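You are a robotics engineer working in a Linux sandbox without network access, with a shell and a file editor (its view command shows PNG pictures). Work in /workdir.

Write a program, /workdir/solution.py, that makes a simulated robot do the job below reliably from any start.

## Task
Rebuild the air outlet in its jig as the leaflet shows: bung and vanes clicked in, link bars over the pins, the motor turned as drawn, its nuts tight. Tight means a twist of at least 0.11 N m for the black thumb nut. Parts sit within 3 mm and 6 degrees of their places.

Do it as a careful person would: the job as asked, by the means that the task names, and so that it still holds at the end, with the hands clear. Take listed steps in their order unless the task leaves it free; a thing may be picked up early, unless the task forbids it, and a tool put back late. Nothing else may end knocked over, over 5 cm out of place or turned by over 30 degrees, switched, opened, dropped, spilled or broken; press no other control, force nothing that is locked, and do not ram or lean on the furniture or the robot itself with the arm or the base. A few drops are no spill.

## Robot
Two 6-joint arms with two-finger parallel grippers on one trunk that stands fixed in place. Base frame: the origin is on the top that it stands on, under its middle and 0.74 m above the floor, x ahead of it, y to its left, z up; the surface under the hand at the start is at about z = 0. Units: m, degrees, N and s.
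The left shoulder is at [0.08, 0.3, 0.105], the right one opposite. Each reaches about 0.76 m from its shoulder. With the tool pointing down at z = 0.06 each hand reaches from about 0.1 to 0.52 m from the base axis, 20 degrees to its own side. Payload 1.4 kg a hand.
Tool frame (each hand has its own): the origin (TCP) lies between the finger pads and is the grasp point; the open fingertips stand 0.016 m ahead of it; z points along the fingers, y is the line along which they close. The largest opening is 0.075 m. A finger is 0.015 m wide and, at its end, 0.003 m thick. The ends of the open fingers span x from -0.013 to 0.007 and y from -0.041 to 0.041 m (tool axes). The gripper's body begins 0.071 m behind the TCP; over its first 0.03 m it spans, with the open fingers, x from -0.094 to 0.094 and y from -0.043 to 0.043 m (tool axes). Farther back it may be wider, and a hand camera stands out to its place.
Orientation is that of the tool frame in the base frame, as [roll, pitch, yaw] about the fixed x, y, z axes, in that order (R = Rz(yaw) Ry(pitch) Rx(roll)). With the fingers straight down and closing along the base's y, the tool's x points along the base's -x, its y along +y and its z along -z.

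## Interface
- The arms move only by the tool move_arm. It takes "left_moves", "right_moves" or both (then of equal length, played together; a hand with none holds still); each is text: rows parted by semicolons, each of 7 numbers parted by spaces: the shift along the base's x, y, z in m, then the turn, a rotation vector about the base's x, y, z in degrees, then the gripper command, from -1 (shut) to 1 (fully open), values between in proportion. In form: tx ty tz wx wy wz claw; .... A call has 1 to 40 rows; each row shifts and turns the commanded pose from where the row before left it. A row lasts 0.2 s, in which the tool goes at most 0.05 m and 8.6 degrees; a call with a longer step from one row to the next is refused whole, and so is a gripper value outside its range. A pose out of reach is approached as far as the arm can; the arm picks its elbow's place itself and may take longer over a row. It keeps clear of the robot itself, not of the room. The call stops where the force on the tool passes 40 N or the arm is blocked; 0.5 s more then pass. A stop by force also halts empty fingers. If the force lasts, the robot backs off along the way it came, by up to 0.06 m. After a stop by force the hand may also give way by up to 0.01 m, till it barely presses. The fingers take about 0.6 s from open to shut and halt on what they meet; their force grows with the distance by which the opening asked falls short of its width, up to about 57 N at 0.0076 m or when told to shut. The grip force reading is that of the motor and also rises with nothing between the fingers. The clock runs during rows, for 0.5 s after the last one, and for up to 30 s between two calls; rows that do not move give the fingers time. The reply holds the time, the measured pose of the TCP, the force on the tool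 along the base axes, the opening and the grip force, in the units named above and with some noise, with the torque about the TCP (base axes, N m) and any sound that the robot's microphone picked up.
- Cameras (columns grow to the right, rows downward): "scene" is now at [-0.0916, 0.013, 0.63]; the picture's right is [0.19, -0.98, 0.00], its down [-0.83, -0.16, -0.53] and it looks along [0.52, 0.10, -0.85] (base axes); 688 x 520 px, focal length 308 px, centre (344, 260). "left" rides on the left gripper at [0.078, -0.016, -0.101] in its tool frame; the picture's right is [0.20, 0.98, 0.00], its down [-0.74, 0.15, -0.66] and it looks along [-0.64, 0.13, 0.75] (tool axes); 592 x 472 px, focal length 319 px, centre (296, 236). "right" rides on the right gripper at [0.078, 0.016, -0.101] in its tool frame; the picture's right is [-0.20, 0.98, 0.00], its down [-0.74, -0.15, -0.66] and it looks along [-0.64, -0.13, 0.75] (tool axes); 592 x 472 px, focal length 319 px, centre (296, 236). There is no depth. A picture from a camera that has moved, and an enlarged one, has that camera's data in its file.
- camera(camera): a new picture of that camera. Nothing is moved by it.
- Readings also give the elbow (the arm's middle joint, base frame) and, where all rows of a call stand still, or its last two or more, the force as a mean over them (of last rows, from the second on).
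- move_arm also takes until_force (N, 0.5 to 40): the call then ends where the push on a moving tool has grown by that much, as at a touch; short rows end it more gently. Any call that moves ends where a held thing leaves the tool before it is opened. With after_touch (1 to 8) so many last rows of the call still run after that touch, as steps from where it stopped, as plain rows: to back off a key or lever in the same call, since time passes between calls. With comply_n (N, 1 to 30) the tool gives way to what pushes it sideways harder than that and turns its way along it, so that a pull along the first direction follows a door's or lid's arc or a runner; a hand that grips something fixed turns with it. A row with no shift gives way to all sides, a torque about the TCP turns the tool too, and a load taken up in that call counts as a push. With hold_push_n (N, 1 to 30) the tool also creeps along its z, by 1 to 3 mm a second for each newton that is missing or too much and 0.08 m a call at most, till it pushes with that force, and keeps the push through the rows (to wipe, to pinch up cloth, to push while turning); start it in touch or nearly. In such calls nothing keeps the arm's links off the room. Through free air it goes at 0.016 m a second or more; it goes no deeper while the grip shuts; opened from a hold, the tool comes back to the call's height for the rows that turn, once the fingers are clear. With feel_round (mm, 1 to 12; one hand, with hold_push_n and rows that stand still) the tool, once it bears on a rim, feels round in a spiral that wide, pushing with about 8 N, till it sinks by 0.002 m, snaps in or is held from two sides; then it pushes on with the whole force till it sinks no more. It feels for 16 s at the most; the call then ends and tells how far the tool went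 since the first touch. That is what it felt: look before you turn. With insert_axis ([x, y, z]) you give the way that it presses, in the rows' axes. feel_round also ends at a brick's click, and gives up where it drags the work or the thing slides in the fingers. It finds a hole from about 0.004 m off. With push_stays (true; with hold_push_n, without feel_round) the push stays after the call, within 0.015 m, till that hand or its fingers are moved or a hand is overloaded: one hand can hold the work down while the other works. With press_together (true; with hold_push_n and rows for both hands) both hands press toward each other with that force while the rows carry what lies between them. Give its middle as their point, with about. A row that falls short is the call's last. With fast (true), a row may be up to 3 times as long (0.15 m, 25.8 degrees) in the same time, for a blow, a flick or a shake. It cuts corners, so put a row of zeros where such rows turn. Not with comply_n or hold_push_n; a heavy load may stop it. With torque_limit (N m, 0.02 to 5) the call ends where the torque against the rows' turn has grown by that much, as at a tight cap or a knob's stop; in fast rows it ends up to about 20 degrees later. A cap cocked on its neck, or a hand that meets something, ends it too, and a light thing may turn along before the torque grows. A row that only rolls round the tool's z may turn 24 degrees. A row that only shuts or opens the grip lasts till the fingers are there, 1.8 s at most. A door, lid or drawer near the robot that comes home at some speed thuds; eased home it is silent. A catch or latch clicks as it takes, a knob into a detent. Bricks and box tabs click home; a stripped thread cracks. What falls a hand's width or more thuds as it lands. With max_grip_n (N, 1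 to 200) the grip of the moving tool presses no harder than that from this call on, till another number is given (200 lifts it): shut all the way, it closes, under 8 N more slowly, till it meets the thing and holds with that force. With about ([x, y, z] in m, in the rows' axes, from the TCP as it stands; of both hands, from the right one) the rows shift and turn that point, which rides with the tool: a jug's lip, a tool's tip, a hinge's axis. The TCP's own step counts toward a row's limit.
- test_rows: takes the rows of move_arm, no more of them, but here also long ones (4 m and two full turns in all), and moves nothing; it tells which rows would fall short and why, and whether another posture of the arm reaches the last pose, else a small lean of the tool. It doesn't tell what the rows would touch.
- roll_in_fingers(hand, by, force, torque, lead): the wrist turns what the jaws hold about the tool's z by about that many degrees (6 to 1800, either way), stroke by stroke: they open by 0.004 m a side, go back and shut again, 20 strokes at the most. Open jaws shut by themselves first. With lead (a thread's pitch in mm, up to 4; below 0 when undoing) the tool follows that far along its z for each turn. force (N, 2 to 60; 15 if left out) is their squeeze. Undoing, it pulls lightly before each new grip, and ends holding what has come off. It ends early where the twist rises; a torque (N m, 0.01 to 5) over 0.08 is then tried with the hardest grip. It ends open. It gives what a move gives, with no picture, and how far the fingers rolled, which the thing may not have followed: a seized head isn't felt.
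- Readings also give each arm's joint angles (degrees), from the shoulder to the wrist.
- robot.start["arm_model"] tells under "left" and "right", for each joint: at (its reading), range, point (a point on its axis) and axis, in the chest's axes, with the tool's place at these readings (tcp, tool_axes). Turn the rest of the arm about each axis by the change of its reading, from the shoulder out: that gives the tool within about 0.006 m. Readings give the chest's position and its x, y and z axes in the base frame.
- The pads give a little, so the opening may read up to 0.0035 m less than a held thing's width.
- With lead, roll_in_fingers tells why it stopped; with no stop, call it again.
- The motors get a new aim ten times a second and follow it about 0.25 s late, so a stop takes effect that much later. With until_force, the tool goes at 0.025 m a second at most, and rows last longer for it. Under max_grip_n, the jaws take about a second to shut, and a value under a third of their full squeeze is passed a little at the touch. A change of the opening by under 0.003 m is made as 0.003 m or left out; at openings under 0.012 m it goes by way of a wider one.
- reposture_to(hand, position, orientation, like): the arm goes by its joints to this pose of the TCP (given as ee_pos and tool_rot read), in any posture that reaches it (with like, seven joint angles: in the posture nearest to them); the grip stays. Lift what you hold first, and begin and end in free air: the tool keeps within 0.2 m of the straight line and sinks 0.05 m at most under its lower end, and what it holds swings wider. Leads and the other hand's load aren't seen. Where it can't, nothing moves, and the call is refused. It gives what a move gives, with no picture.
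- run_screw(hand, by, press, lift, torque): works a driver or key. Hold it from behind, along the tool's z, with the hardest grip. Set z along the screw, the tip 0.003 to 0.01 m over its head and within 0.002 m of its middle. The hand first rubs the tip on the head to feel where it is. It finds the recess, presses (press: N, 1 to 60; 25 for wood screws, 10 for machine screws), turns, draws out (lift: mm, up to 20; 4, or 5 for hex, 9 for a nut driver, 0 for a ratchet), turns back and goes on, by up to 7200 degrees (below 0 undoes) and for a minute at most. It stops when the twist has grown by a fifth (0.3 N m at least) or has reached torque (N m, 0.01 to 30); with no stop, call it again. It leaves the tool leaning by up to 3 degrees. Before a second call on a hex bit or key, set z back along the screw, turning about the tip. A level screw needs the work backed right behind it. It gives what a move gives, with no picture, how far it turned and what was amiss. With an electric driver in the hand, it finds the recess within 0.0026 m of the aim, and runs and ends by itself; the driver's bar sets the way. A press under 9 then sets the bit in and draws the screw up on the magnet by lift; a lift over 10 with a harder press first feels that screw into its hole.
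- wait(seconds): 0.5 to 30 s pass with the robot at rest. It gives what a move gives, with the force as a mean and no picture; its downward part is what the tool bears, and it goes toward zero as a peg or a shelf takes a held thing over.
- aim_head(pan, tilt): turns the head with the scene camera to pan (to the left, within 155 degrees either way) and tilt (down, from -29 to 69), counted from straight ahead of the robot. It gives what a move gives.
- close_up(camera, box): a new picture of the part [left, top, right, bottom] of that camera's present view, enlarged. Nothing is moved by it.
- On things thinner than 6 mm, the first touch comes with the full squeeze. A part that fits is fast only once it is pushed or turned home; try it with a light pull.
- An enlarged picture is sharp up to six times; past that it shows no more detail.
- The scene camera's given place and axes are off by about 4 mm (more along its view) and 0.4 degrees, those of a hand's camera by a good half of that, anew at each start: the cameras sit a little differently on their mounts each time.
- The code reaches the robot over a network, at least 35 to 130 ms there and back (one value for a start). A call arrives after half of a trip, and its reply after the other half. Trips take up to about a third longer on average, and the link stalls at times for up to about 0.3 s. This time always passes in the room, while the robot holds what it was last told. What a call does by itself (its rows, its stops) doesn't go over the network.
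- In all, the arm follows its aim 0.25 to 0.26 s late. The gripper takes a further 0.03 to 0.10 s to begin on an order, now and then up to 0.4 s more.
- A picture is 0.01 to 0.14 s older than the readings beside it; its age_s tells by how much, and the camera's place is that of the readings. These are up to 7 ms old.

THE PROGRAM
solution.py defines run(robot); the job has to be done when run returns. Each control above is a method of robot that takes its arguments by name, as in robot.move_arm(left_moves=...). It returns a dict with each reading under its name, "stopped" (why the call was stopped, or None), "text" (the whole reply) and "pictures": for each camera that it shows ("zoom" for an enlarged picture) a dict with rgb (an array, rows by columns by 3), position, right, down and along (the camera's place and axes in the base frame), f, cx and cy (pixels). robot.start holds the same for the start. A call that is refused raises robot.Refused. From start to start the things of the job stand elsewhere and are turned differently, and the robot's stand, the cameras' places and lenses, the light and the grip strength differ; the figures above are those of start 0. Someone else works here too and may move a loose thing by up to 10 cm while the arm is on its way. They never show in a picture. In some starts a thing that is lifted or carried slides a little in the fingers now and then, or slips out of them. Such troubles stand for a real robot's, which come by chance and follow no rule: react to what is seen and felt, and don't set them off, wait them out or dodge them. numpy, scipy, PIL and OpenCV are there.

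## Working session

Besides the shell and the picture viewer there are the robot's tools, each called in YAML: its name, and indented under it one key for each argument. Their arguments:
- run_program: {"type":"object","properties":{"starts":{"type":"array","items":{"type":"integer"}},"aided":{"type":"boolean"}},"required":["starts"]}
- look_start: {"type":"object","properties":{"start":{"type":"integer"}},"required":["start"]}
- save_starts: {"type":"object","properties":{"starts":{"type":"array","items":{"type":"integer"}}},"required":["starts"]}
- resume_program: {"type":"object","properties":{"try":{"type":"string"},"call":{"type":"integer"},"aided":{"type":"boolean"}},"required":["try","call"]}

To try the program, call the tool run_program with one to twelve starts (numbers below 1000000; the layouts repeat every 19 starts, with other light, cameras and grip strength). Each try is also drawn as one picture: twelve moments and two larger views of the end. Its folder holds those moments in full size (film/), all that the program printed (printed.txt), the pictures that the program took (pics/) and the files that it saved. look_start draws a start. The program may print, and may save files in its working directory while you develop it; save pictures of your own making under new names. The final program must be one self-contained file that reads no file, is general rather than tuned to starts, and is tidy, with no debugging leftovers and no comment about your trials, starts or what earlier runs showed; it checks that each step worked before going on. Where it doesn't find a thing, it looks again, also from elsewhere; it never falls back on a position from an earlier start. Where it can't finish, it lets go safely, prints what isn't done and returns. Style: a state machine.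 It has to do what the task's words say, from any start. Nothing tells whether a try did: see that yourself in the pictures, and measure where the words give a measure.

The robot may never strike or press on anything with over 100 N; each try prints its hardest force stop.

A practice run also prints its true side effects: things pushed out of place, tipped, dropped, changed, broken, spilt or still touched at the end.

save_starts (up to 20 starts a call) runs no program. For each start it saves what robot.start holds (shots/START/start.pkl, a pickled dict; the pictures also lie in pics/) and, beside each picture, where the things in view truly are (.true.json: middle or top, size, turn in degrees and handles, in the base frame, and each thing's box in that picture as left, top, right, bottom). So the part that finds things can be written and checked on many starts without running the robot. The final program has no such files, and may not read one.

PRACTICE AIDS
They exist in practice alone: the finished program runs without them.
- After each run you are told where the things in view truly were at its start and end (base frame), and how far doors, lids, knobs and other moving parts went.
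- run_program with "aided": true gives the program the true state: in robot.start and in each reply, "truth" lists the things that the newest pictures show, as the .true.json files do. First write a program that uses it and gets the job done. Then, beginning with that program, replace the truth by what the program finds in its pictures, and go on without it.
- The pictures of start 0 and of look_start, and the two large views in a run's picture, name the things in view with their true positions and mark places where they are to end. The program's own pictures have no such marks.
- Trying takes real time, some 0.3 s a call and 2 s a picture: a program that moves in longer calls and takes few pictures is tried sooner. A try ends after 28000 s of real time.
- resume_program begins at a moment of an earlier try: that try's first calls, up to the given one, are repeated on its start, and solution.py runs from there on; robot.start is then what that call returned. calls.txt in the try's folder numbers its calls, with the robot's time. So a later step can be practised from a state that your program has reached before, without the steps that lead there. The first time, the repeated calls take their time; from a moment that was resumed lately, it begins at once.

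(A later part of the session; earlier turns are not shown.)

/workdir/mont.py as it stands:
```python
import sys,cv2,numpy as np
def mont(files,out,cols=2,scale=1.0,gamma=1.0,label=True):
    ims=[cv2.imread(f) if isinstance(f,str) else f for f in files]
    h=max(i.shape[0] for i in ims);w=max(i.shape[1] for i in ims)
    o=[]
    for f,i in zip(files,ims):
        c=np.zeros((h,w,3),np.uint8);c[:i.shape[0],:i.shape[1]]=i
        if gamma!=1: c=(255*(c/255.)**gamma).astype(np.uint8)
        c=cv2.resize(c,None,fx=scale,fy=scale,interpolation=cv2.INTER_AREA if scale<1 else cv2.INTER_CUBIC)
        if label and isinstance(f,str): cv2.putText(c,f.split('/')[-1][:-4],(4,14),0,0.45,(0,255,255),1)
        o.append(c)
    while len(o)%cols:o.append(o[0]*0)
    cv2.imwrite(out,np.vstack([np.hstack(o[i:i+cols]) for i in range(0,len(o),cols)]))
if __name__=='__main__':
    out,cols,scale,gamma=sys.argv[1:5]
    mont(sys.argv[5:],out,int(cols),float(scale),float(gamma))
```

```bash
cd /workdir; cat src/a_head.py exp/dbg.py exp/feel.py dev.py
```

```text
"""Rebuilds the air conditioner outlet in its jig: bung, vanes, link bars, motor, nuts.

Parts are found in the pictures by fitting the outlines of small 3-D models.  The hand
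cameras see the held part and the outlet frame together, and the arms are steered by
the difference between the two, with their joint friction made up for.  Units: m, rad.
"""
from contextlib import suppress
from enum import Enum, auto

import cv2
import numpy as np
from scipy import ndimage
from scipy.linalg import block_diag
from scipy.sparse.csgraph import dijkstra
from scipy.spatial import ConvexHull
from scipy.spatial.transform import Rotation

MM = 1e-3
DEG = np.pi / 180
EX, EY, EZ = np.eye(3)
OPEN = 75 * MM


# ---------------------------------------------------------------------------- poses

def rot(vector):
    """Rotation matrix of a rotation vector."""
    return cv2.Rodrigues(np.array(vector, float))[0]


def rotvec(matrix):
    return Rotation.from_matrix(matrix[:3, :3]).as_rotvec()


def square(matrix):
    """The rotation nearest to a matrix of rounded numbers."""
    return Rotation.from_matrix(np.array(matrix, float)).as_matrix()


def unit(v):
    v = np.asarray(v, float)
    return v / (np.linalg.norm(v, axis=-1, keepdims=True) + 1e-12)


def wrap(angle):
    return (angle + np.pi) % (2 * np.pi) - np.pi


def pose(position=(0, 0, 0), rotation=None):
    t = np.eye(4)
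    t[:3, 3] = position
    if rotation is not None:
        t[:3, :3] = rotation
    return t


def shift(x=0.0, y=0.0, z=0.0):
    return pose((x, y, z))


def turn(axis, angle):
    return pose(rotation=rot(np.asarray(axis) * angle))


def flat_pose(x, y, z, yaw):
    """The pose, or poses, of a thing that is only turned about the vertical."""
    x, y, z, yaw = np.broadcast_arrays(x, y, z, yaw)
    c, s, o = np.cos(yaw), np.sin(yaw), np.zeros(x.shape)
    return np.stack([c, -s, o, x, s, c, o, y, o, o, o + 1, z, o, o, o, o + 1], -1).reshape(x.shape + (4, 4))


def yaw_of(t):
    return np.arctan2(t[1, 0], t[0, 0])


def inv(t):
    return pose(-t[:3, :3].T @ t[:3, 3], t[:3, :3].T)


def apply(t, points):
    return np.asarray(points, float) @ t[:3, :3].T + t[:3, 3]


def offset(six):
    """Pose of a shift and a rotation vector."""
    return pose(six[:3], rot(six[3:]))


def as_six(t):
    return np.r_[t[:3, 3], rotvec(t)]


def close_to(a, b, distance, angle):
    """Whether two poses differ by less than a distance along each axis and an angle."""
    return np.all(np.abs(a[:3, 3] - b[:3, 3]) < distance) and np.linalg.norm(rotvec(inv(a) @ b)) < angle


def adjoint(t):
    """Turns a small shift and turn, given in the axes t, into the same motion in those t stands in."""
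    r = t[:3, :3]
    return np.block([[r, np.cross(t[:3, 3], r.T).T], [0 * r, r]])


def spread(*values, of=None):
    """Covariance of three errors in mm and three in degrees.

    They are along and about a thing's own axes or, given its pose, the axes it stands in.
    """
    axes = np.kron(np.eye(2), np.eye(3) if of is None else of[:3, :3])
    return axes.T @ np.diag(np.square(np.multiply(values, [MM, MM, MM, DEG, DEG, DEG]))) @ axes

# ---- development hooks (never part of the final program)
import pickle,time,sys
np.set_printoptions(precision=1,suppress=True,linewidth=200)
LOGF=open('log.txt','w'); T0=time.time(); DUMP=[]; NOTE=[0]; JOB=[None]; SAVE=[True]
def L(*a):
    j=JOB[0]; print('%4d'%CALLS[0],*a,file=LOGF,flush=True)
def six(T): return as_six(T)*np.r_[[1000]*3,[1/DEG]*3]
def note(tag,pic,*items):
    im=np.ascontiguousarray((255*(pic.rgb[:,:,::-1]/255.)**.6).astype(np.uint8))
    for sh,T in items:
        o=Outline(sh,T,pic,step=4,most=3000)
        for p,b in zip(np.round(o.pixels).astype(int),o.border): im[p[1],p[0]]=(0,0,255) if b else (0,255,255)
    NOTE[0]+=1; cv2.putText(im,'%d c%d %s'%(NOTE[0],CALLS[0],tag),(4,14),0,.5,(0,255,255),1); cv2.imwrite('n%03d.jpg'%NOTE[0],im,[1,88]); return 'n%03d'%NOTE[0]
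CALLS=[0]; LIMIT=[2700]; SKIP=[True]; SNAP=[None]
class Cut(Exception): pass
class Counted:
    def __init__(s,r): s.r=r; s.start=r.start; s.Refused=r.Refused
    def __getattr__(s,n):
        def f(**k):
            if time.time()-T0>LIMIT[0] or CALLS[0]>1800: raise Cut()
            r=getattr(s.r,n)(**k); CALLS[0]+=1
            if r.get('heard') or r.get('stopped'): L('   !!',r.get('heard'),r.get('stopped'))
            return r
        return f
_look=Eye.look
def look(s,*a,**k):
    p=_look(s,*a,**k); p.call=CALLS[0]; p.eye=s; return p
Eye.look=look
_locate=locate
def locate(model,picture,guess,doubt,obstacles=None,tries=1000):
    f=_locate(model,picture,guess,doubt,obstacles,tries); who=sys._getframe(1).f_code.co_name
    LAST.append((model,picture,guess,f)); return f
LAST=[]; STATE=[None]
_fit=Scout.fit
def fit(s,picture,thing,guesses,doubts,expected):
    LAST.clear(); r=_fit(s,picture,thing,guesses,doubts,expected); m,p,g,f=max(LAST,key=lambda x:x[3].merit); T=p.pose@f.pose
    L('   fit',thing.kind.name,'OK' if r is not None else 'NO','sup %.2f n%d col %.2f sh %.2f'%(f.support,f.count,f.colour,f.share),'at',apply(T,thing.kind.middle)*1000,'yaw %.0f up %.2f'%(yaw_of(T)/DEG,T[2,2]),'moved',six(inv(g)@f.pose),note(thing.kind.name,p,(m.shape,f.pose)))
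    DUMP.append(dict(what='fit',call=p.call,eye=p.eye.name,cast=p.eye.cast,pose=p.pose,kind=thing.kind.name,T=T,sup=f.support,n=f.count,col=f.colour,share=f.share,strayed=thing.strayed,state=STATE[0],holders=[v.holder for v in s.world.things if v.board is thing],obst=[(t.kind.name,t.pose) for t in s.world.known() if t is not thing and t.board is not thing],gap=p.eye.arm and p.eye.arm.gap,mount=p.eye.arm and p.eye.mount,ok=r is not None,doubts=doubts,guesses=guesses)); return r
Scout.fit=fit
_ff=Eye.find_frame
def ff(s,picture,model,frame,obstacles=None):
    t=s.arm.tool(); ok=_ff(s,picture,model,frame,obstacles); f=s.last; u=s.arm.tool()
    L('   frame',ok,'%.2f n%d'%(f.support,f.count),'tcp moved',(u[:3,3]-t[:3,3])*1000,rotvec(u@inv(t))/DEG,note('frame',picture,(model.shape,f.pose)) if not ok or f.support<.85 else ''); return ok
Eye.find_frame=ff
_nt=World.note_table
def nt(s,p):
    _nt(s,p); DUMP.append(dict(what='survey',call=p.call,eye=p.eye.name,cast=p.eye.cast,pose=p.pose,covered=np.packbits(p.covered))); L('  survey',p.eye.name,p.pose[:3,3]*1000,'walls',np.array(s.walls())*1000,'lost',[t.kind.name for t in s.lost()])
World.note_table=nt
_lal=Job.look_at_load
def lal(s,*d):
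    h=s.hold; H=h.pose; LAST.clear(); r=_lal(s,*d); fs=[x for x in LAST if x[0] is h.thing.kind.model]; p=fs[0][1]
    L('   held',' '.join('%.2f/%.2f'%(x[3].support,x[3].colour) for x in fs),'shift',(h.placed()[:3,3]-(h.arm.tool()@H)[:3,3])*1000,rotvec(inv(H)@h.pose)/DEG,note('held',p,(fs[0][0].shape,inv(s.eye.mount)@h.pose)))
    DUMP.append(dict(what='held',call=p.call,eye=p.eye.name,cast=p.eye.cast,pose=p.pose,kind=h.thing.kind.name,H0=H,H=h.pose,mount=s.eye.mount,gap=h.arm.gap,pads=h.grasp.pads,grasp=h.grasp.pose)); return r
Job.look_at_load=lal
def where(j):
    a=j.arm; r=a.reply; o='F%s gap %.1f'%(np.array(r[a.side+'_ft_force']),a.gap*1000)
    if j.hold and j.move: d=j.hold.placed()@inv(j.move.put); o='off %s %s '%((j.hold.placed()[:3,3]-j.move.put[:3,3])*1000,rotvec(d)/DEG)+o
    return o
for _n in ('steer','press'):
    def _w(f,n):
        def g(s,goal,*a,**k):
            f(s,goal,*a,**k); t=s.tool(); L('     ',n,('%.0f'%np.linalg.norm(a[0])) if n=='press' else (t[:3,3]-goal[:3,3])*1000,where(JOB[0]))
        return g
    setattr(Arm,_n,_w(getattr(Arm,_n),_n))
_follow=Arm.follow
def follow(s,path,rest=2,free=True,**k):
    q0=s.q.copy(); b=s.true_angles(); lag=s.lag.copy(); a0=s.motors.solve(s.aim)[0]
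    _follow(s,path,rest,free,**k); DUMP.append(dict(what='follow',call=CALLS[0],side=s.side,q0=q0,begin=b,path=np.array(path),lag=lag,a0=a0,aim=s.motors.solve(s.aim)[0],q=s.q.copy(),true=s.true_angles(),free=free,state=STATE[0],F=s.reply[s.side+'_ft_force']))
Arm.follow=follow
_swing=Job.swing
def swing(s,a,b,**k):
    try: _swing(s,a,b,**k)
    finally:
        t=s.arm.tool(); L('      swing %.0f>%.0f'%(a,b),'at %.0f'%(wrap(yaw_of(t)-yaw_of(s.nut_tools(0)))/DEG),'M',s.arm.torque*100,'off',(t-s.nut_tools(0))[:3,3]*1000,where(s))
Job.swing=swing
import io,zlib,base64,copy
class Pk(pickle.Pickler):
    def persistent_id(s,o):
        if isinstance(o,Counted): return ('robot',)
        if isinstance(o,Kind): return ('kind',o.name)
        if isinstance(o,Picture): return ('pic',o.f,o.centre,o.size,o.pose,o.covered)
        if isinstance(o,dict) and 'arm_model' in o: return ('start',o['arm_model'])
        if isinstance(o,dict) and 'pictures' in o: return ('reply',{k:v for k,v in o.items() if k!='pictures'})
        if isinstance(o,type) and globals().get(o.__name__) is o: return ('class',o.__name__)
def snapshot(j):
    b=io.BytesIO(); Pk(b,2).dump(j); open('snap%04d.z'%CALLS[0],'wb').write(zlib.compress(b.getvalue()))
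def restore(data,robot):
    class Un(pickle.Unpickler):
        def persistent_load(s,p):
            if p[0]=='robot': return robot
            if p[0]=='kind': return next(k for k in KINDS if k.name==p[1])
            if p[0]=='class': return globals()[p[1]]
            if p[0]=='start': return dict(arm_model=p[1])
            if p[0]=='reply': return p[1]
            o=Picture.__new__(Picture); o.f,o.centre,o.size,o.pose,o.covered=p[1:]; return o
    return Un(io.BytesIO(zlib.decompress(base64.b64decode(data)))).load()
_finish=Job.finish
def finish(s):
    if SKIP[0] and not s.step.done and s.world.frame is not None:
        print('SKIPPED',s.step.name); L('SKIPPED',s.step.name); s.let_go(); s.step.done=True; s.step.effort=s.step.setbacks=0; return State.CHOOSE
    return _finish(s)
Job.finish=finish
for _s in State:
    if _s is State.DONE: continue
    def _w(f,n):
        def g(s):
            JOB[0]=s; STATE[0]=n; L(s.step.name,n,'t%.0f real%.0f'%(s.arm.reply['time_s'],time.time()-T0),s.arm.side,where(s))
            if n=='choose':
                try: snapshot(s)
                except Exception as e: L('no snapshot',repr(e))
            try: r=f(s)
            except Exception as e: L('  SETBACK',repr(e)); raise
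            if n=='plan' and r in (State.PICK,State.INSERT,State.SET_DOWN):
                m=s.move; L('  move',m.arm.side,'final' if m.final else 'relay','cost %.1f'%m.cost,'to',m.put[:3,3]*1000,'lean %.0f>%.0f'%tuple(np.arccos(-(T@m.grasp.pose)[2,2])/DEG for T in (s.step.thing.pose,m.put)))
            if n=='survey':
                for t in s.world.things:
                    if not t.board: L('WORLD',t.kind.name,None if t.pose is None else (t.middle*1000,round(yaw_of(t.pose)/DEG)))
                l=s.world.known(LEAFLETS)
                if l: cv2.imwrite('leaf.png',s.scene.look(apply(l[0].pose@LEAN,np.array([(0,210,0),(130,210,0),(0,0,0),(130,0,0)])*MM),6).rgb[:,:,::-1])
            return r
        return g
    setattr(Job,_s.name.lower(),_w(getattr(Job,_s.name.lower()),_s.name.lower()))
def run(robot):
    r=Counted(robot)
    try:
        if SNAP[0]:
            CALLS[0]=SNAP[0][0]; j=restore(SNAP[0][1],r); j.survey=lambda: State.CHOOSE
        else: j=Job(r)
        j.run()
    except Cut: print('CUT OFF in',j.step.name)
    finally: pickle.dump(DUMP,open('dump.pkl','wb'))
    print('calls',CALLS[0],'real %.0f'%(time.time()-T0))
# experiment: put errors into some insertions, and try both rim searches
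RNG=np.random.default_rng()
_lal2=Job.look_at_load
def lal2(s,*d):
    r=_lal2(s,*d)
    if len(d)==2 and s.step.kind is not NUTS and s.step.setbacks==0 and RNG.random()<.3:
        a=RNG.uniform(0,6.28); e=2.3*MM*np.array([np.cos(a),np.sin(a),0]); h=s.hold; h.pose=inv(s.arm.tool())@pose(e)@h.placed(); L('   ERROR put in: true seat at',e*1000)
    return r
Job.look_at_load=lal2
_feel=Job.feel
def feel(s):
    if RNG.random()<.5 or s.step.kind is NUTS: return _feel(s)
    a=s.arm; L(s.step.name,'feel_round',where(s)); t=a.reply['time_s']
    a.take(s.robot.move_arm(**{a.side+'_moves':'0 0 0 0 0 0 -1;0 0 0 0 0 0 -1'},hold_push_n=5,feel_round=6,insert_axis=[0,0,-1])); L('      ',a.reply['text'][:330].replace('\n',' '),'dt %.1f'%(a.reply['time_s']-t)); L('      ',where(s))
    a.lose_aim(False); L('      ',where(s))
    return State.PRESS
Job.feel=feel
import glob,json,pickle,os
import numpy as np, cv2
np.set_printoptions(precision=2,suppress=True,linewidth=180)
for _f in sorted(glob.glob('/workdir/src/*.py')): exec(compile(open(_f).read(),_f,'exec'),globals())
from mont import mont
def load(path):
    path=glob.glob(path if path.endswith('.png') else path+'*.png')[0]
    d=json.load(open(path[:-4]+'.json')); d['rgb']=cv2.imread(path)[:,:,::-1].copy(); p=Picture(d); p.name=path; return p
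def canvas(pic,k=1,gamma=0.7):
    im=(255*(pic.rgb[:,:,::-1]/255.)**gamma).astype(np.uint8)
    return cv2.resize(im,None,fx=k,fy=k,interpolation=cv2.INTER_CUBIC) if k!=1 else np.ascontiguousarray(im)
def draw(im,pic,shape,placed,obst=None,k=1,col=(0,255,0),step=4):
    o=Outline(shape,placed,pic,obst,step=step,most=3000)
    for p,b in zip(o.pixels,o.border):
        q=np.round((p+0.5)*k-0.5).astype(int)
        if 0<=q[0]<im.shape[1] and 0<=q[1]<im.shape[0]: im[q[1]:q[1]+(2 if k>1.5 else 1),q[0]:q[0]+(2 if k>1.5 else 1)]=col if b else (0,200,255)
    return im
def onplane(pic,px,z,T=None):
    T=pic.pose if T is None else T
    d=pic.ray(px)@T[:3,:3].T
    return T[:3,3]+d*((z-T[2,3])/d[...,2])[...,None]
def grid(pic,box,k,gamma=0.6,every=20):
    x0,y0,x1,y1=box
    im=canvas(pic,1,gamma)[y0:y1,x0:x1]; im=cv2.resize(im,None,fx=k,fy=k,interpolation=cv2.INTER_CUBIC)
    for x in range(-(-x0//every)*every,x1,every):
        X=int((x-x0+0.5)*k); cv2.putText(im,str(x),(X-10,10),0,0.35,(0,255,255),1)
        for y in range(-(-y0//every)*every,y1,every):
            Y=int((y-y0+0.5)*k); cv2.drawMarker(im,(X,Y),(0,255,255),0,5)
    for y in range(-(-y0//every)*every,y1,every): cv2.putText(im,str(y),(0,int((y-y0+0.5)*k)+4),0,0.35,(0,255,255),1)
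    return im
def shapefit(fn,par,sig,groups,reach=(6,4,3,3),verbose=True):
    """groups: list of dict(pics=[..],pose=cam-from-object,doubt=..,obst=..)"""
    names=[k for k in par if sig.get(k,sig.get('*',1))>0]; p0=dict(par); par=dict(par); n=len(names)
    S=np.array([sig.get(k,sig.get('*',1)) for k in names])
    for g in groups: g.setdefault('prior',g['pose'].copy())
    for span in reach:
        cache={}
        rows=[];offs=[];strs=[]
        N=n+6*len(groups)
        for gi,g in enumerate(groups):
            a=g.get('arg',())
            if a not in cache:
                sh=fn(par,*a); cache[a]=sh,[(fn({**par,k:par[k]+0.01},*a).ends-sh.ends)/0.01 for k in names]
            sh,d=cache[a]
            for pic in g['pics']:
                o=Outline(sh,g['pose'],pic,g.get('obst'),step=5,most=900)
                if len(o.edge)<4: continue
                p=apply(g['pose'],o.points)
                pull=np.c_[o.across,-np.sum(o.across*p[:,:2],1)/p[:,2]]*pic.f/p[:,2:]@g['pose'][:3,:3]
                A=np.zeros((len(p),N)); A[:,n+6*gi:n+6*gi+6]=np.c_[pull,np.cross(o.points,pull)]
                for j,dd in enumerate(d):
                    A[:,j]=np.sum(pull*(dd[o.edge,0]*(1-o.share[:,None])+dd[o.edge,1]*o.share[:,None]),1)
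                w,s=o.search(pic,span); rows.append(A);offs.append(w);strs.append(s)
        A,offs,strs=map(np.concatenate,(rows,offs,strs))
        stiff=np.linalg.inv(__import__("scipy.linalg").linalg.block_diag(np.diag(S**2.),*[g["doubt"] for g in groups]))
        away=np.r_[[par[k]-p0[k] for k in names],np.concatenate([as_six(inv(g['prior'])@g['pose']) for g in groups])]
        move=np.zeros(N)
        for width in np.geomspace(0.6*span,max(0.7,0.15*span),10):
            miss=offs-(A@move)[:,None]; w=strs*np.exp(-0.5*(miss/width)**2); w/=w.sum(1,keepdims=True)+0.25
            tot=w.sum(1)/(2+width**2); info=A.T@(A*tot[:,None])+stiff
            move=np.linalg.solve(info,A.T@((w*offs).sum(1)/(2+width**2))-stiff@away)
        for j,k in enumerate(names): par[k]+=move[j]
        for gi,g in enumerate(groups): g['pose']=g['pose']@offset(move[n+6*gi:n+6*gi+6])
    sd=np.sqrt(np.diag(np.linalg.inv(info)))
    if verbose:
        print('rms',np.sqrt((w*miss**2).sum()/w.sum()).round(2),'inl',w.sum(1).mean().round(2),' '.join('%s=%.2f(%.2f)'%(k,par[k],s) for k,s in zip(names,sd)))
    return par
def coarse(shape,pic,guess,obst=None,reach=40,turns=(0,)):
    """image shift search -> camera rotation"""
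    g=cv2.GaussianBlur(pic.rgb.astype(np.float32),(0,0),1.5)
    gx=cv2.Sobel(g,-1,1,0)/8;gy=cv2.Sobel(g,-1,0,1)/8
    best=None
    for t in turns:
        T=turn(EZ,t*DEG)@guess
        o=Outline(shape,T,pic,obst,step=5,most=300)
        d=np.stack(np.meshgrid(np.arange(-reach,reach+1,2),np.arange(-reach,reach+1,2)),-1).reshape(-1,2)
        P=o.pixels[:,None]+d[None]
        v=np.abs(pic.sample(P,gx)*o.across[:,None,:1]+pic.sample(P,gy)*o.across[:,None,1:]).max(2)
        sc=(v/(v+3)).mean(0); i=sc.argmax()
        if best is None or sc[i]>best[0]:
            c=o.pixels.mean(0); a,b=unit(pic.ray(c)),unit(pic.ray(c+d[i]))
            best=(sc[i],pose(rotation=rot(np.cross(a,b)))@T)
    return best[1]
def robust(sh,p,T,doubt,reach=60,turns=(-4,-2,0,2,4),scales=(0.94,1,1.06),obst=None):
    best=None
    for s in scales:
        G=T.copy(); G[:3,3]*=s
        G=coarse(sh,p,G,obst,reach=reach,turns=turns)
        f=fit_shape(sh,[p],G,doubt,obst,reach=(14,10,6,4,3))
        if best is None or f.support>best.support: best=f
    return best
def crop(im,pic,T,half=130,k=1,P=(0,0,0)):
    c=((pic.project(apply(T,np.array(P)*MM))+.5)*k).astype(int); im=cv2.copyMakeBorder(im,400,400,400,400,0); c+=400
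    return im[c[1]-half:c[1]+half,c[0]-half:c[0]+half]
_PM={}
def pic(run,d):
    """picture of a dump entry (or call number) of a run"""
    if run not in _PM:
        calls=[int(l.split()[0]) for l in open('/workdir/runs/%s/calls.txt'%run) if l.split()[-1] in('camera','close_up')]
        fs=sorted((f for f in glob.glob('/workdir/runs/%s/pics/*.png'%run) if not os.path.basename(f).startswith('000')),key=lambda f:int(os.path.basename(f).split('_')[0]))
        _PM[run]=dict(zip(calls,fs))
    if not isinstance(d,dict): return load(_PM[run][d])
    p=load(_PM[run][d['call']]); p.pose=d['pose']; p.tints-=np.float32(d['cast']); return p
def dump(run): return pickle.load(open('/workdir/runs/%s/dump.pkl'%run,'rb'))
```

```bash
cd /workdir; awk '$1>=560' runs/023_start21/log.txt | cut -c1-210 | head -120
```

```text
 560       swing 0>90 at 90 M [-2.  3. -7.] off [-0.5 -1.1 -1.3] F[2.  1.  0.8] gap 31.6
 561    frame True 0.75 n85 tcp moved [ 0.3 -0.7 -1. ] [-0.1  0.  -0. ] n165
 561    fit nut OK sup 0.64 n79 col 0.63 sh 0.98 at [ 353.5 -124.7   35.2] yaw 0 up 1.00 moved [ 0.   0.5 -0.9 -0.1  0.3  0. ] n166
 561 nut 1 wind t1042 real1152 right F[2.  1.  0.8] gap 31.6
 563       swing 90>-90 at -89 M [ 17. -13.   4.] off [-0.7  2.9  0. ] F[1.1 1.  1. ] gap 16.7
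 565       swing -90>90 at 90 M [-3.  0. -7.] off [ 1.4 -0.3  0.3] F[3.3 1.6 1. ] gap 31.6
 566    frame True 0.83 n78 tcp moved [ 0.4 -1.4  0.2] [-0.2 -0.  -0.1] n167
 566    fit nut OK sup 0.57 n77 col 0.64 sh 0.97 at [ 353.4 -125.1   35.1] yaw 0 up 1.00 moved [-0.1  0.1  0.4 -0.3  0.   0. ] n168
 566 nut 1 wind t1059 real1175 right F[3.3 1.6 1. ] gap 31.6
 568       swing 90>-90 at -89 M [-8. -4.  7.] off [-0.4  2.3  0.3] F[1.9 1.8 1.4] gap 16.7
 570       swing -90>90 at 90 M [-2.  4. -5.] off [ 0.1 -1.3 -0.1] F[2.7 2.8 0. ] gap 31.6
 571    frame True 0.85 n88 tcp moved [-0.3  0.  -0.9] [-0.1  0.1  0.1] 
 571    fit nut OK sup 0.63 n73 col 0.61 sh 0.97 at [ 353.5 -124.8   34.8] yaw 0 up 1.00 moved [-0.   0.4  0.2  0.   0.4  0. ] n169
 571 nut 1 wind t1078 real1198 right F[2.7 2.8 0. ] gap 31.6
 573       swing 90>-90 at -88 M [-3. 11.  7.] off [-0.6  2.2 -0.2] F[3.8 2.8 0.7] gap 16.7
 575       swing -90>90 at 90 M [-5.  3. -1.] off [ 1.7 -0.4  0.5] F[3.3 1.9 0.5] gap 32.0
 576    frame True 0.79 n86 tcp moved [-0.2 -1.   0.4] [-0.2  0.  -0. ] n170
 576    fit nut OK sup 0.64 n85 col 0.62 sh 0.97 at [ 353.4 -125.1   34.8] yaw 0 up 1.00 moved [-0.  -0.   0.5 -0.3 -0.1  0. ] n171
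 576 nut 1 wind t1096 real1221 right F[3.3 1.9 0.5] gap 32.0
 578       swing 90>-90 at -88 M [ 15. -20.   7.] off [-0.5  2.2 -0.3] F[ 1.1  1.7 -0.6] gap 16.7
 580       swing -90>90 at 90 M [-4.  6. -4.] off [-0.8  0.3  0.3] F[2.4 2.2 0.5] gap 31.6
 581    frame True 0.91 n77 tcp moved [ 0.2 -1.2  0.3] [-0.2 -0.  -0.1] 
 581    fit nut OK sup 0.68 n88 col 0.61 sh 0.97 at [ 353.4 -125.2   34.3] yaw 0 up 1.00 moved [-0.  -0.  -0.  -0.3  0.   0. ] n172
 581 nut 1 wind t1115 real1245 right F[2.4 2.2 0.5] gap 31.6
 583       swing 90>-90 at -89 M [ 17. -16.   9.] off [-0.1  2.1  0.5] F[2.8 0.4 1.7] gap 16.7
 585       swing -90>90 at 90 M [-4.  3. -7.] off [ 2.1 -0.4  0.3] F[ 2.7  2.6 -0.4] gap 31.6
 586    frame True 0.83 n74 tcp moved [-0.  -1.1  0.1] [-0.2  0.  -0. ] n173
 586    fit nut OK sup 0.65 n81 col 0.63 sh 0.97 at [ 353.5 -125.2   34.1] yaw 0 up 1.00 moved [ 0.  -0.1  0.4 -0.2 -0.1 -0. ] n174
 586 nut 1 wind t1135 real1273 right F[ 2.7  2.6 -0.4] gap 31.6
 588    !! None stopped in row 4 (right hand): the torque grew by the amount asked; the commanded pose is now the measured one
 588       swing 90>-90 at 83 M [  8. -23. -10.] off [ 1.7 -1.5 -0.1] F[0.3 1.2 3.8] gap 16.7
 590       swing 84>90 at 93 M [-1. -2. -4.] off [-1.9 -1.4 -2.5] F[3.4 2.  1.6] gap 32.0
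 591    frame True 0.78 n94 tcp moved [ 0.1 -0.3 -0. ] [-0.1  0.  -0. ] n175
 591    fit nut OK sup 0.62 n82 col 0.64 sh 0.97 at [ 353.5 -125.1   34. ] yaw 0 up 1.00 moved [ 0.1  0.   0.3 -0.2 -0.1 -0. ] n176
 591 nut 1 tighten t1141 real1282 right F[3.4 2.  1.6] gap 32.0
 593       swing 90>84 at 84 M [ 24. -21.   8.] off [-0.1 -0.4 -3.7] F[-2.4 -3.2 -0.4] gap 16.7
 594       swing 84>78 at 78 M [ 14. -31.   6.] off [ 0.  -0.2 -3.4] F[-4.1 -4.   0.6] gap 16.7
 595       swing 78>72 at 72 M [-7.  5.  6.] off [-0.2  0.  -3.6] F[-3.3 -2.9 -0.3] gap 16.7
 596       swing 72>66 at 66 M [-6.  8.  7.] off [-0.5 -0.1 -3.5] F[-2.3 -2.1  0. ] gap 16.7
 597       swing 66>60 at 60 M [9. 5. 7.] off [-0.7  0.5 -3.6] F[-2.8 -4.7  0.2] gap 16.7
 598       swing 60>54 at 54 M [15. -5.  5.] off [-0.5  0.3 -3.5] F[-4.7 -3.5 -0.2] gap 16.7
 599       swing 54>48 at 48 M [14.  0.  6.] off [-1.2  0.8 -3.5] F[-3.1 -3.4 -0.4] gap 16.7
 600       swing 48>42 at 42 M [-4. -3.  5.] off [-1.3  0.7 -0.8] F[-3.8 -3.6 -4.6] gap 16.7
 601       swing 42>36 at 36 M [  4. -19.   6.] off [-0.6  0.6 -3.5] F[-4.7 -2.7 -3.9] gap 16.7
 602       swing 36>30 at 30 M [-10.  -2.   7.] off [-1.2  0.5 -1.9] F[ 0.1 -1.3 -5.9] gap 16.7
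 603       swing 30>24 at 24 M [ 2. -5.  8.] off [-0.4  0.9 -3.4] F[-3.4 -2.9 -3.5] gap 16.7
 604       swing 24>18 at 18 M [-8. -6.  6.] off [-0.5  1.  -1.1] F[-0.9 -0.8 -5.3] gap 16.7
 605       swing 18>12 at 13 M [1. 4. 8.] off [-0.7  1.  -0.4] F[-3.2 -3.8 -4.7] gap 16.7
 606       swing 12>6 at 6 M [ -4. -16.  13.] off [-0.1  0.8 -3.3] F[-4.1 -3.1 -3.6] gap 16.7
 607       swing 6>0 at 1 M [-7. 18.  9.] off [-0.2  1.1 -3.1] F[ 4.7  2.4 -0.2] gap 16.7
 608       press 0 F[-2.5 -2.1 -2.1] gap 16.7
 610       swing 0>90 at 90 M [-8. -1. -8.] off [ 2.7 -2.5 -0. ] F[3.2 2.7 1.1] gap 32.6
 611    frame True 0.73 n82 tcp moved [-1.2  1.4 -2.6] [0.  0.3 0.1] n177
 611    fit nut OK sup 0.57 n77 col 0.64 sh 0.98 at [ 352.7 -125.    35.8] yaw 0 up 1.00 moved [-0.7  0.1  1.9 -0.7 -0.2 -0. ] n178
 611 nut 1 wind t1166 real1319 right F[3.2 2.7 1.1] gap 32.6
 613    !! None stopped in row 5 (right hand): the torque grew by the amount asked; the commanded pose is now the measured one
 613       swing 90>-90 at 70 M [ 12. -15. -17.] off [-0.1 -1.8 -2.9] F[-0.5  1.3  1. ] gap 16.7
 615       swing 72>90 at 92 M [-5.  3. -5.] off [-0.2 -4.5 -1. ] F[3.6 1.9 0.5] gap 31.6
 616    frame False 0.62 n77 tcp moved [0. 0. 0.] [0. 0. 0.] n179
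 616    fit nut NO sup 0.54 n76 col 0.65 sh 0.97 at [ 353.  -124.6   33.8] yaw 0 up 1.00 moved [-0.4  0.6 -1.5 -0.3 -0.   0. ] n180
 616   SETBACK Setback('the nut is not seen on its stud')
 616 nut 1 recover t1174 real1328 right F[3.6 1.9 0.5] gap 31.6
 617       steer [2.9 2.6 1.6] F[ 0.7 -0.6 -1.3] gap 31.6
 617 nut 1 choose t1176 real1329 right F[ 0.7 -0.6 -1.3] gap 31.6
 617 nut 1 plan t1176 real1329 right F[ 0.7 -0.6 -1.3] gap 31.6
 617 nut 1 check t1176 real1329 right F[ 0.7 -0.6 -1.3] gap 31.6
 618    frame False 0.00 n62 tcp moved [0. 0. 0.] [0. 0. 0.] n181
 618    fit nut OK sup 0.84 n101 col 0.62 sh 0.78 at [ 351.7 -123.1   30.9] yaw 1 up 1.00 moved [-1.3  1.6 -4.5 -2.3 -2.   0.2] n182
 619    frame True 0.94 n300 tcp moved [ 1.1 -0.4  0.2] [ 0.1 -0.1 -0.1] 
 619    fit nut OK sup 1.00 n50 col 0.62 sh 0.78 at [ 352.6 -123.2   30.4] yaw 0 up 1.00 moved [ 0.8 -0.2 -0.5 -0.3  0.5 -0.2] n183
 619   SETBACK Setback('it does not sit in its place')
 619 nut 1 recover t1176 real1332 right F[ 0.7 -0.6 -1.3] gap 31.6
 620       steer [1.8 1.9 1.6] F[ 0.2  0.1 -2.5] gap 31.6
 620 nut 1 choose t1179 real1333 right F[ 0.2  0.1 -2.5] gap 31.6
 620 nut 1 plan t1179 real1333 right F[ 0.2  0.1 -2.5] gap 31.6
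 620   move right final cost 0.0 to [ 353.4 -125.2   25.9] lean 17>15
 620 nut 1 pick t1179 real1333 right F[ 0.2  0.1 -2.5] gap 31.6
 623    fit nut OK sup 0.84 n86 col 0.67 sh 0.80 at [ 355.9 -124.2   28.9] yaw 4 up 1.00 moved [ 3.3 -0.6 -1.7  1.7 -0.7  3.3] n184
 624       steer [-1.1  3.9 -0.3] F[-0.7  0.4  2.5] gap 35.7
 625    fit nut OK sup 0.89 n111 col 0.70 sh 0.78 at [ 355.9 -125.2   29.9] yaw 0 up 1.00 moved [-0.2 -1.   1.1 -0.2  1.6 -0.2] n185
 626       steer [ 0.1 -2.4 -0.5] F[ 0.3 -0.3  1.3] gap 35.7
 627       steer [4.1 4.7 1.1] F[ 0.5 -0.5 -1.6] gap 35.7
 628       steer [ 0.9 -0.5  0.3] F[ 0.4 -0.1  1.4] gap 35.7
 630       steer [-0.9 -0.6 -8.2] off [ 1.2 -0.8  4.3] [-0.5  0.8  0.1] F[ 0.3  1.4 -6.6] gap 16.7
 630 nut 1 insert t1199 real1347 right off [ 1.2 -0.8  4.3] [-0.5  0.8  0.1] F[ 0.3  1.4 -6.6] gap 16.7
 632    frame True 0.68 n128 tcp moved [  1.3   2.5 -15.9] [ 0.3  1.7 -0.7] n186
 632    held 0.83/0.60 0.86/0.60 0.86/0.60 shift [-0.3 -0.6  1. ] [-0.6  0.5 -0. ] n187
 633       steer [-2.  -5.8 -7.6] off [-2.3 -6.9  5.8] [-2.1  0.6 -0.2] F[ 3.   4.  -3.7] gap 16.7
 634    frame True 0.69 n133 tcp moved [-0.1  5.6 -6.2] [0.9 0.7 0.1] n188
 634    held 0.84/0.60 0.82/0.60 shift [ 0.1 -0.1 -0.1] [-0.2 -0.  -0. ] n189
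 635       steer [-7.9 -9.9 -2.7] off [ -8.7 -11.   10.6] [-2.2  1.8  0.5] F[ 0.   1.2 -7.7] gap 16.7
 636       steer [-3.4 -6.6 -1.8] off [-3.8 -7.4 20.5] [-1.6  0.8  0.6] F[ 0.4 -0.6 -6.4] gap 17.0
 637       steer [-5.9 -5.6 -3. ] off [-6.7 -6.5 10.3] [-1.8  1.8  0.4] F[-0.1 -1.4 -1.8] gap 16.7
 638       steer [-7.7 -6.3  0.9] off [-8.5 -7.   2.9] [-1.5  1.6  0. ] F[ 2.2 -0.6 -0.1] gap 16.7
 639       press 4 off [-11.1  -8.5  -0.3] [-1.7  2.  -0. ] F[ 1.3 -0.1 -0.3] gap 16.7
 639 nut 1 press t1212 real1369 right off [-11.1  -8.5  -0.3] [-1.7  2.  -0. ] F[ 1.3 -0.1 -0.3] gap 16.7
 640       press 0 off [-11.1  -8.5  -0.2] [-1.7  2.  -0. ] F[ 1.1  0.9 -3.2] gap 16.7
 640 nut 1 release t1213 real1371 right off [-11.1  -8.5  -0.2] [-1.7  2.  -0. ] F[ 1.1  0.9 -3.2] gap 16.7
 642       steer [ 3.6  4.5 13.7] F[ 1.9 -1.4 -2.1] gap 35.7
 642 nut 1 plan t1216 real1373 right F[ 1.9 -1.4 -2.1] gap 35.7
 642 nut 1 check t1216 real1373 right F[ 1.9 -1.4 -2.1] gap 35.7
 643    frame True 0.83 n65 tcp moved [-1.5  2.8 -1.1] [0.1 0.2 0.6] n190
 643    fit nut NO sup 0.09 n17 col 0.24 sh 0.94 at [ 353.1 -127.5   36.4] yaw 0 up 1.00 moved [-0.4 -2.3 -1.  -0.1 -0.1  0.1] n191
 644    frame False 0.44 n209 tcp moved [0. 0. 0.] [0. 0. 0.] n192
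 644    fit nut NO sup 0.22 n15 col 0.19 sh 0.92 at [ 353.4 -125.2   37.6] yaw 0 up 1.00 moved [ 0.1  0.   0.2  0.  -0.7  0. ] n193
 644 nut 1 find t1216 real1376 right F[ 1.9 -1.4 -2.1] gap 35.7
 645    frame False 0.48 n154 tcp moved [0. 0. 0.] [0. 0. 0.] n194
 645   survey right [ 232.7 -110.3  174.4] walls [ 800. -560.  680.] lost ['nut']
 646    fit nut NO sup 0.40 n37 col 0.57 sh 1.00 at [ 498.8 -265.5    4.7] yaw -78 up 0.00 moved [-4.3  1.9  2.   6.9  0.2 -0. ] n195
 646    fit nut NO sup 0.39 n44 col 0.60 sh 1.00 at [ 498.8 -265.7    4.6] yaw -13 up 0.05 moved [-4.9  1.7  1.9  6.5  2.4  3.7] n196
 647    fit nut NO sup 0.38 n35 col 0.57 sh 1.00 at [ 498.2 -265.1    5. ] yaw -19 up 0.00 moved [-4.  16.5  4.7 50.6  0.   0. ] n197
 647    fit nut NO sup 0.37 n33 col 0.70 sh 1.00 at [ 491.  -260.3    9. ] yaw 71 up -0.39 moved [  4.5   1.4   2.6  13.2 -23.1  -0.8] n198
 649    frame True 0.85 n232 tcp moved [3.3 2.4 1. ] [-0.2 -0.9  1.4] 
 649   survey right [ 130.9 -264.   245.9] walls [ 800. -560.  680.] lost ['nut']
 650    fit nut NO sup 0.33 n3 col 0.19 sh 0.14 at [406.3 152.9   7.7] yaw 10 up -1.00 moved [-1.2  4.1  8.8  0.   0.   0.3] n199
 650    fit nut NO sup 0.50 n15 col 0.49 sh 0.22 at [391.7 154.6  13.3] yaw 141 up -0.86 moved [10.   4.9  4.8 23.7 19.9 -2.6] n200
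 651    fit nut NO sup 0.40 n6 col 0.17 sh 0.22 at [415.1 172.7   1.1] yaw -40 up 0.00 moved [-12.9  -7.6  -5.5 -13.9   0.1  -0. ] n201
 651    fit nut NO sup 0.38 n19 col 0.11 sh 0.55 at [406.7 184.2  14.5] yaw 163 up -0.01 moved [ 0.7  0.3  7.5  0.6 -0.8 -0.2] n202
 652    fit nut NO sup 0.44 n19 col 0.05 sh 0.48 at [407.3 124.2  23.2] yaw -6 up -1.00 moved [-8.2 -7.2 -6.7 -0.2 -0.   7. ] n203
 652    fit nut NO sup 0.64 n23 col 0.04 sh 0.38 at [407.4 124.1  21.9] yaw -1 up -0.98 moved [ -7.1  -8.9  -5.2 -10.   -4.7   1.8] n204
```

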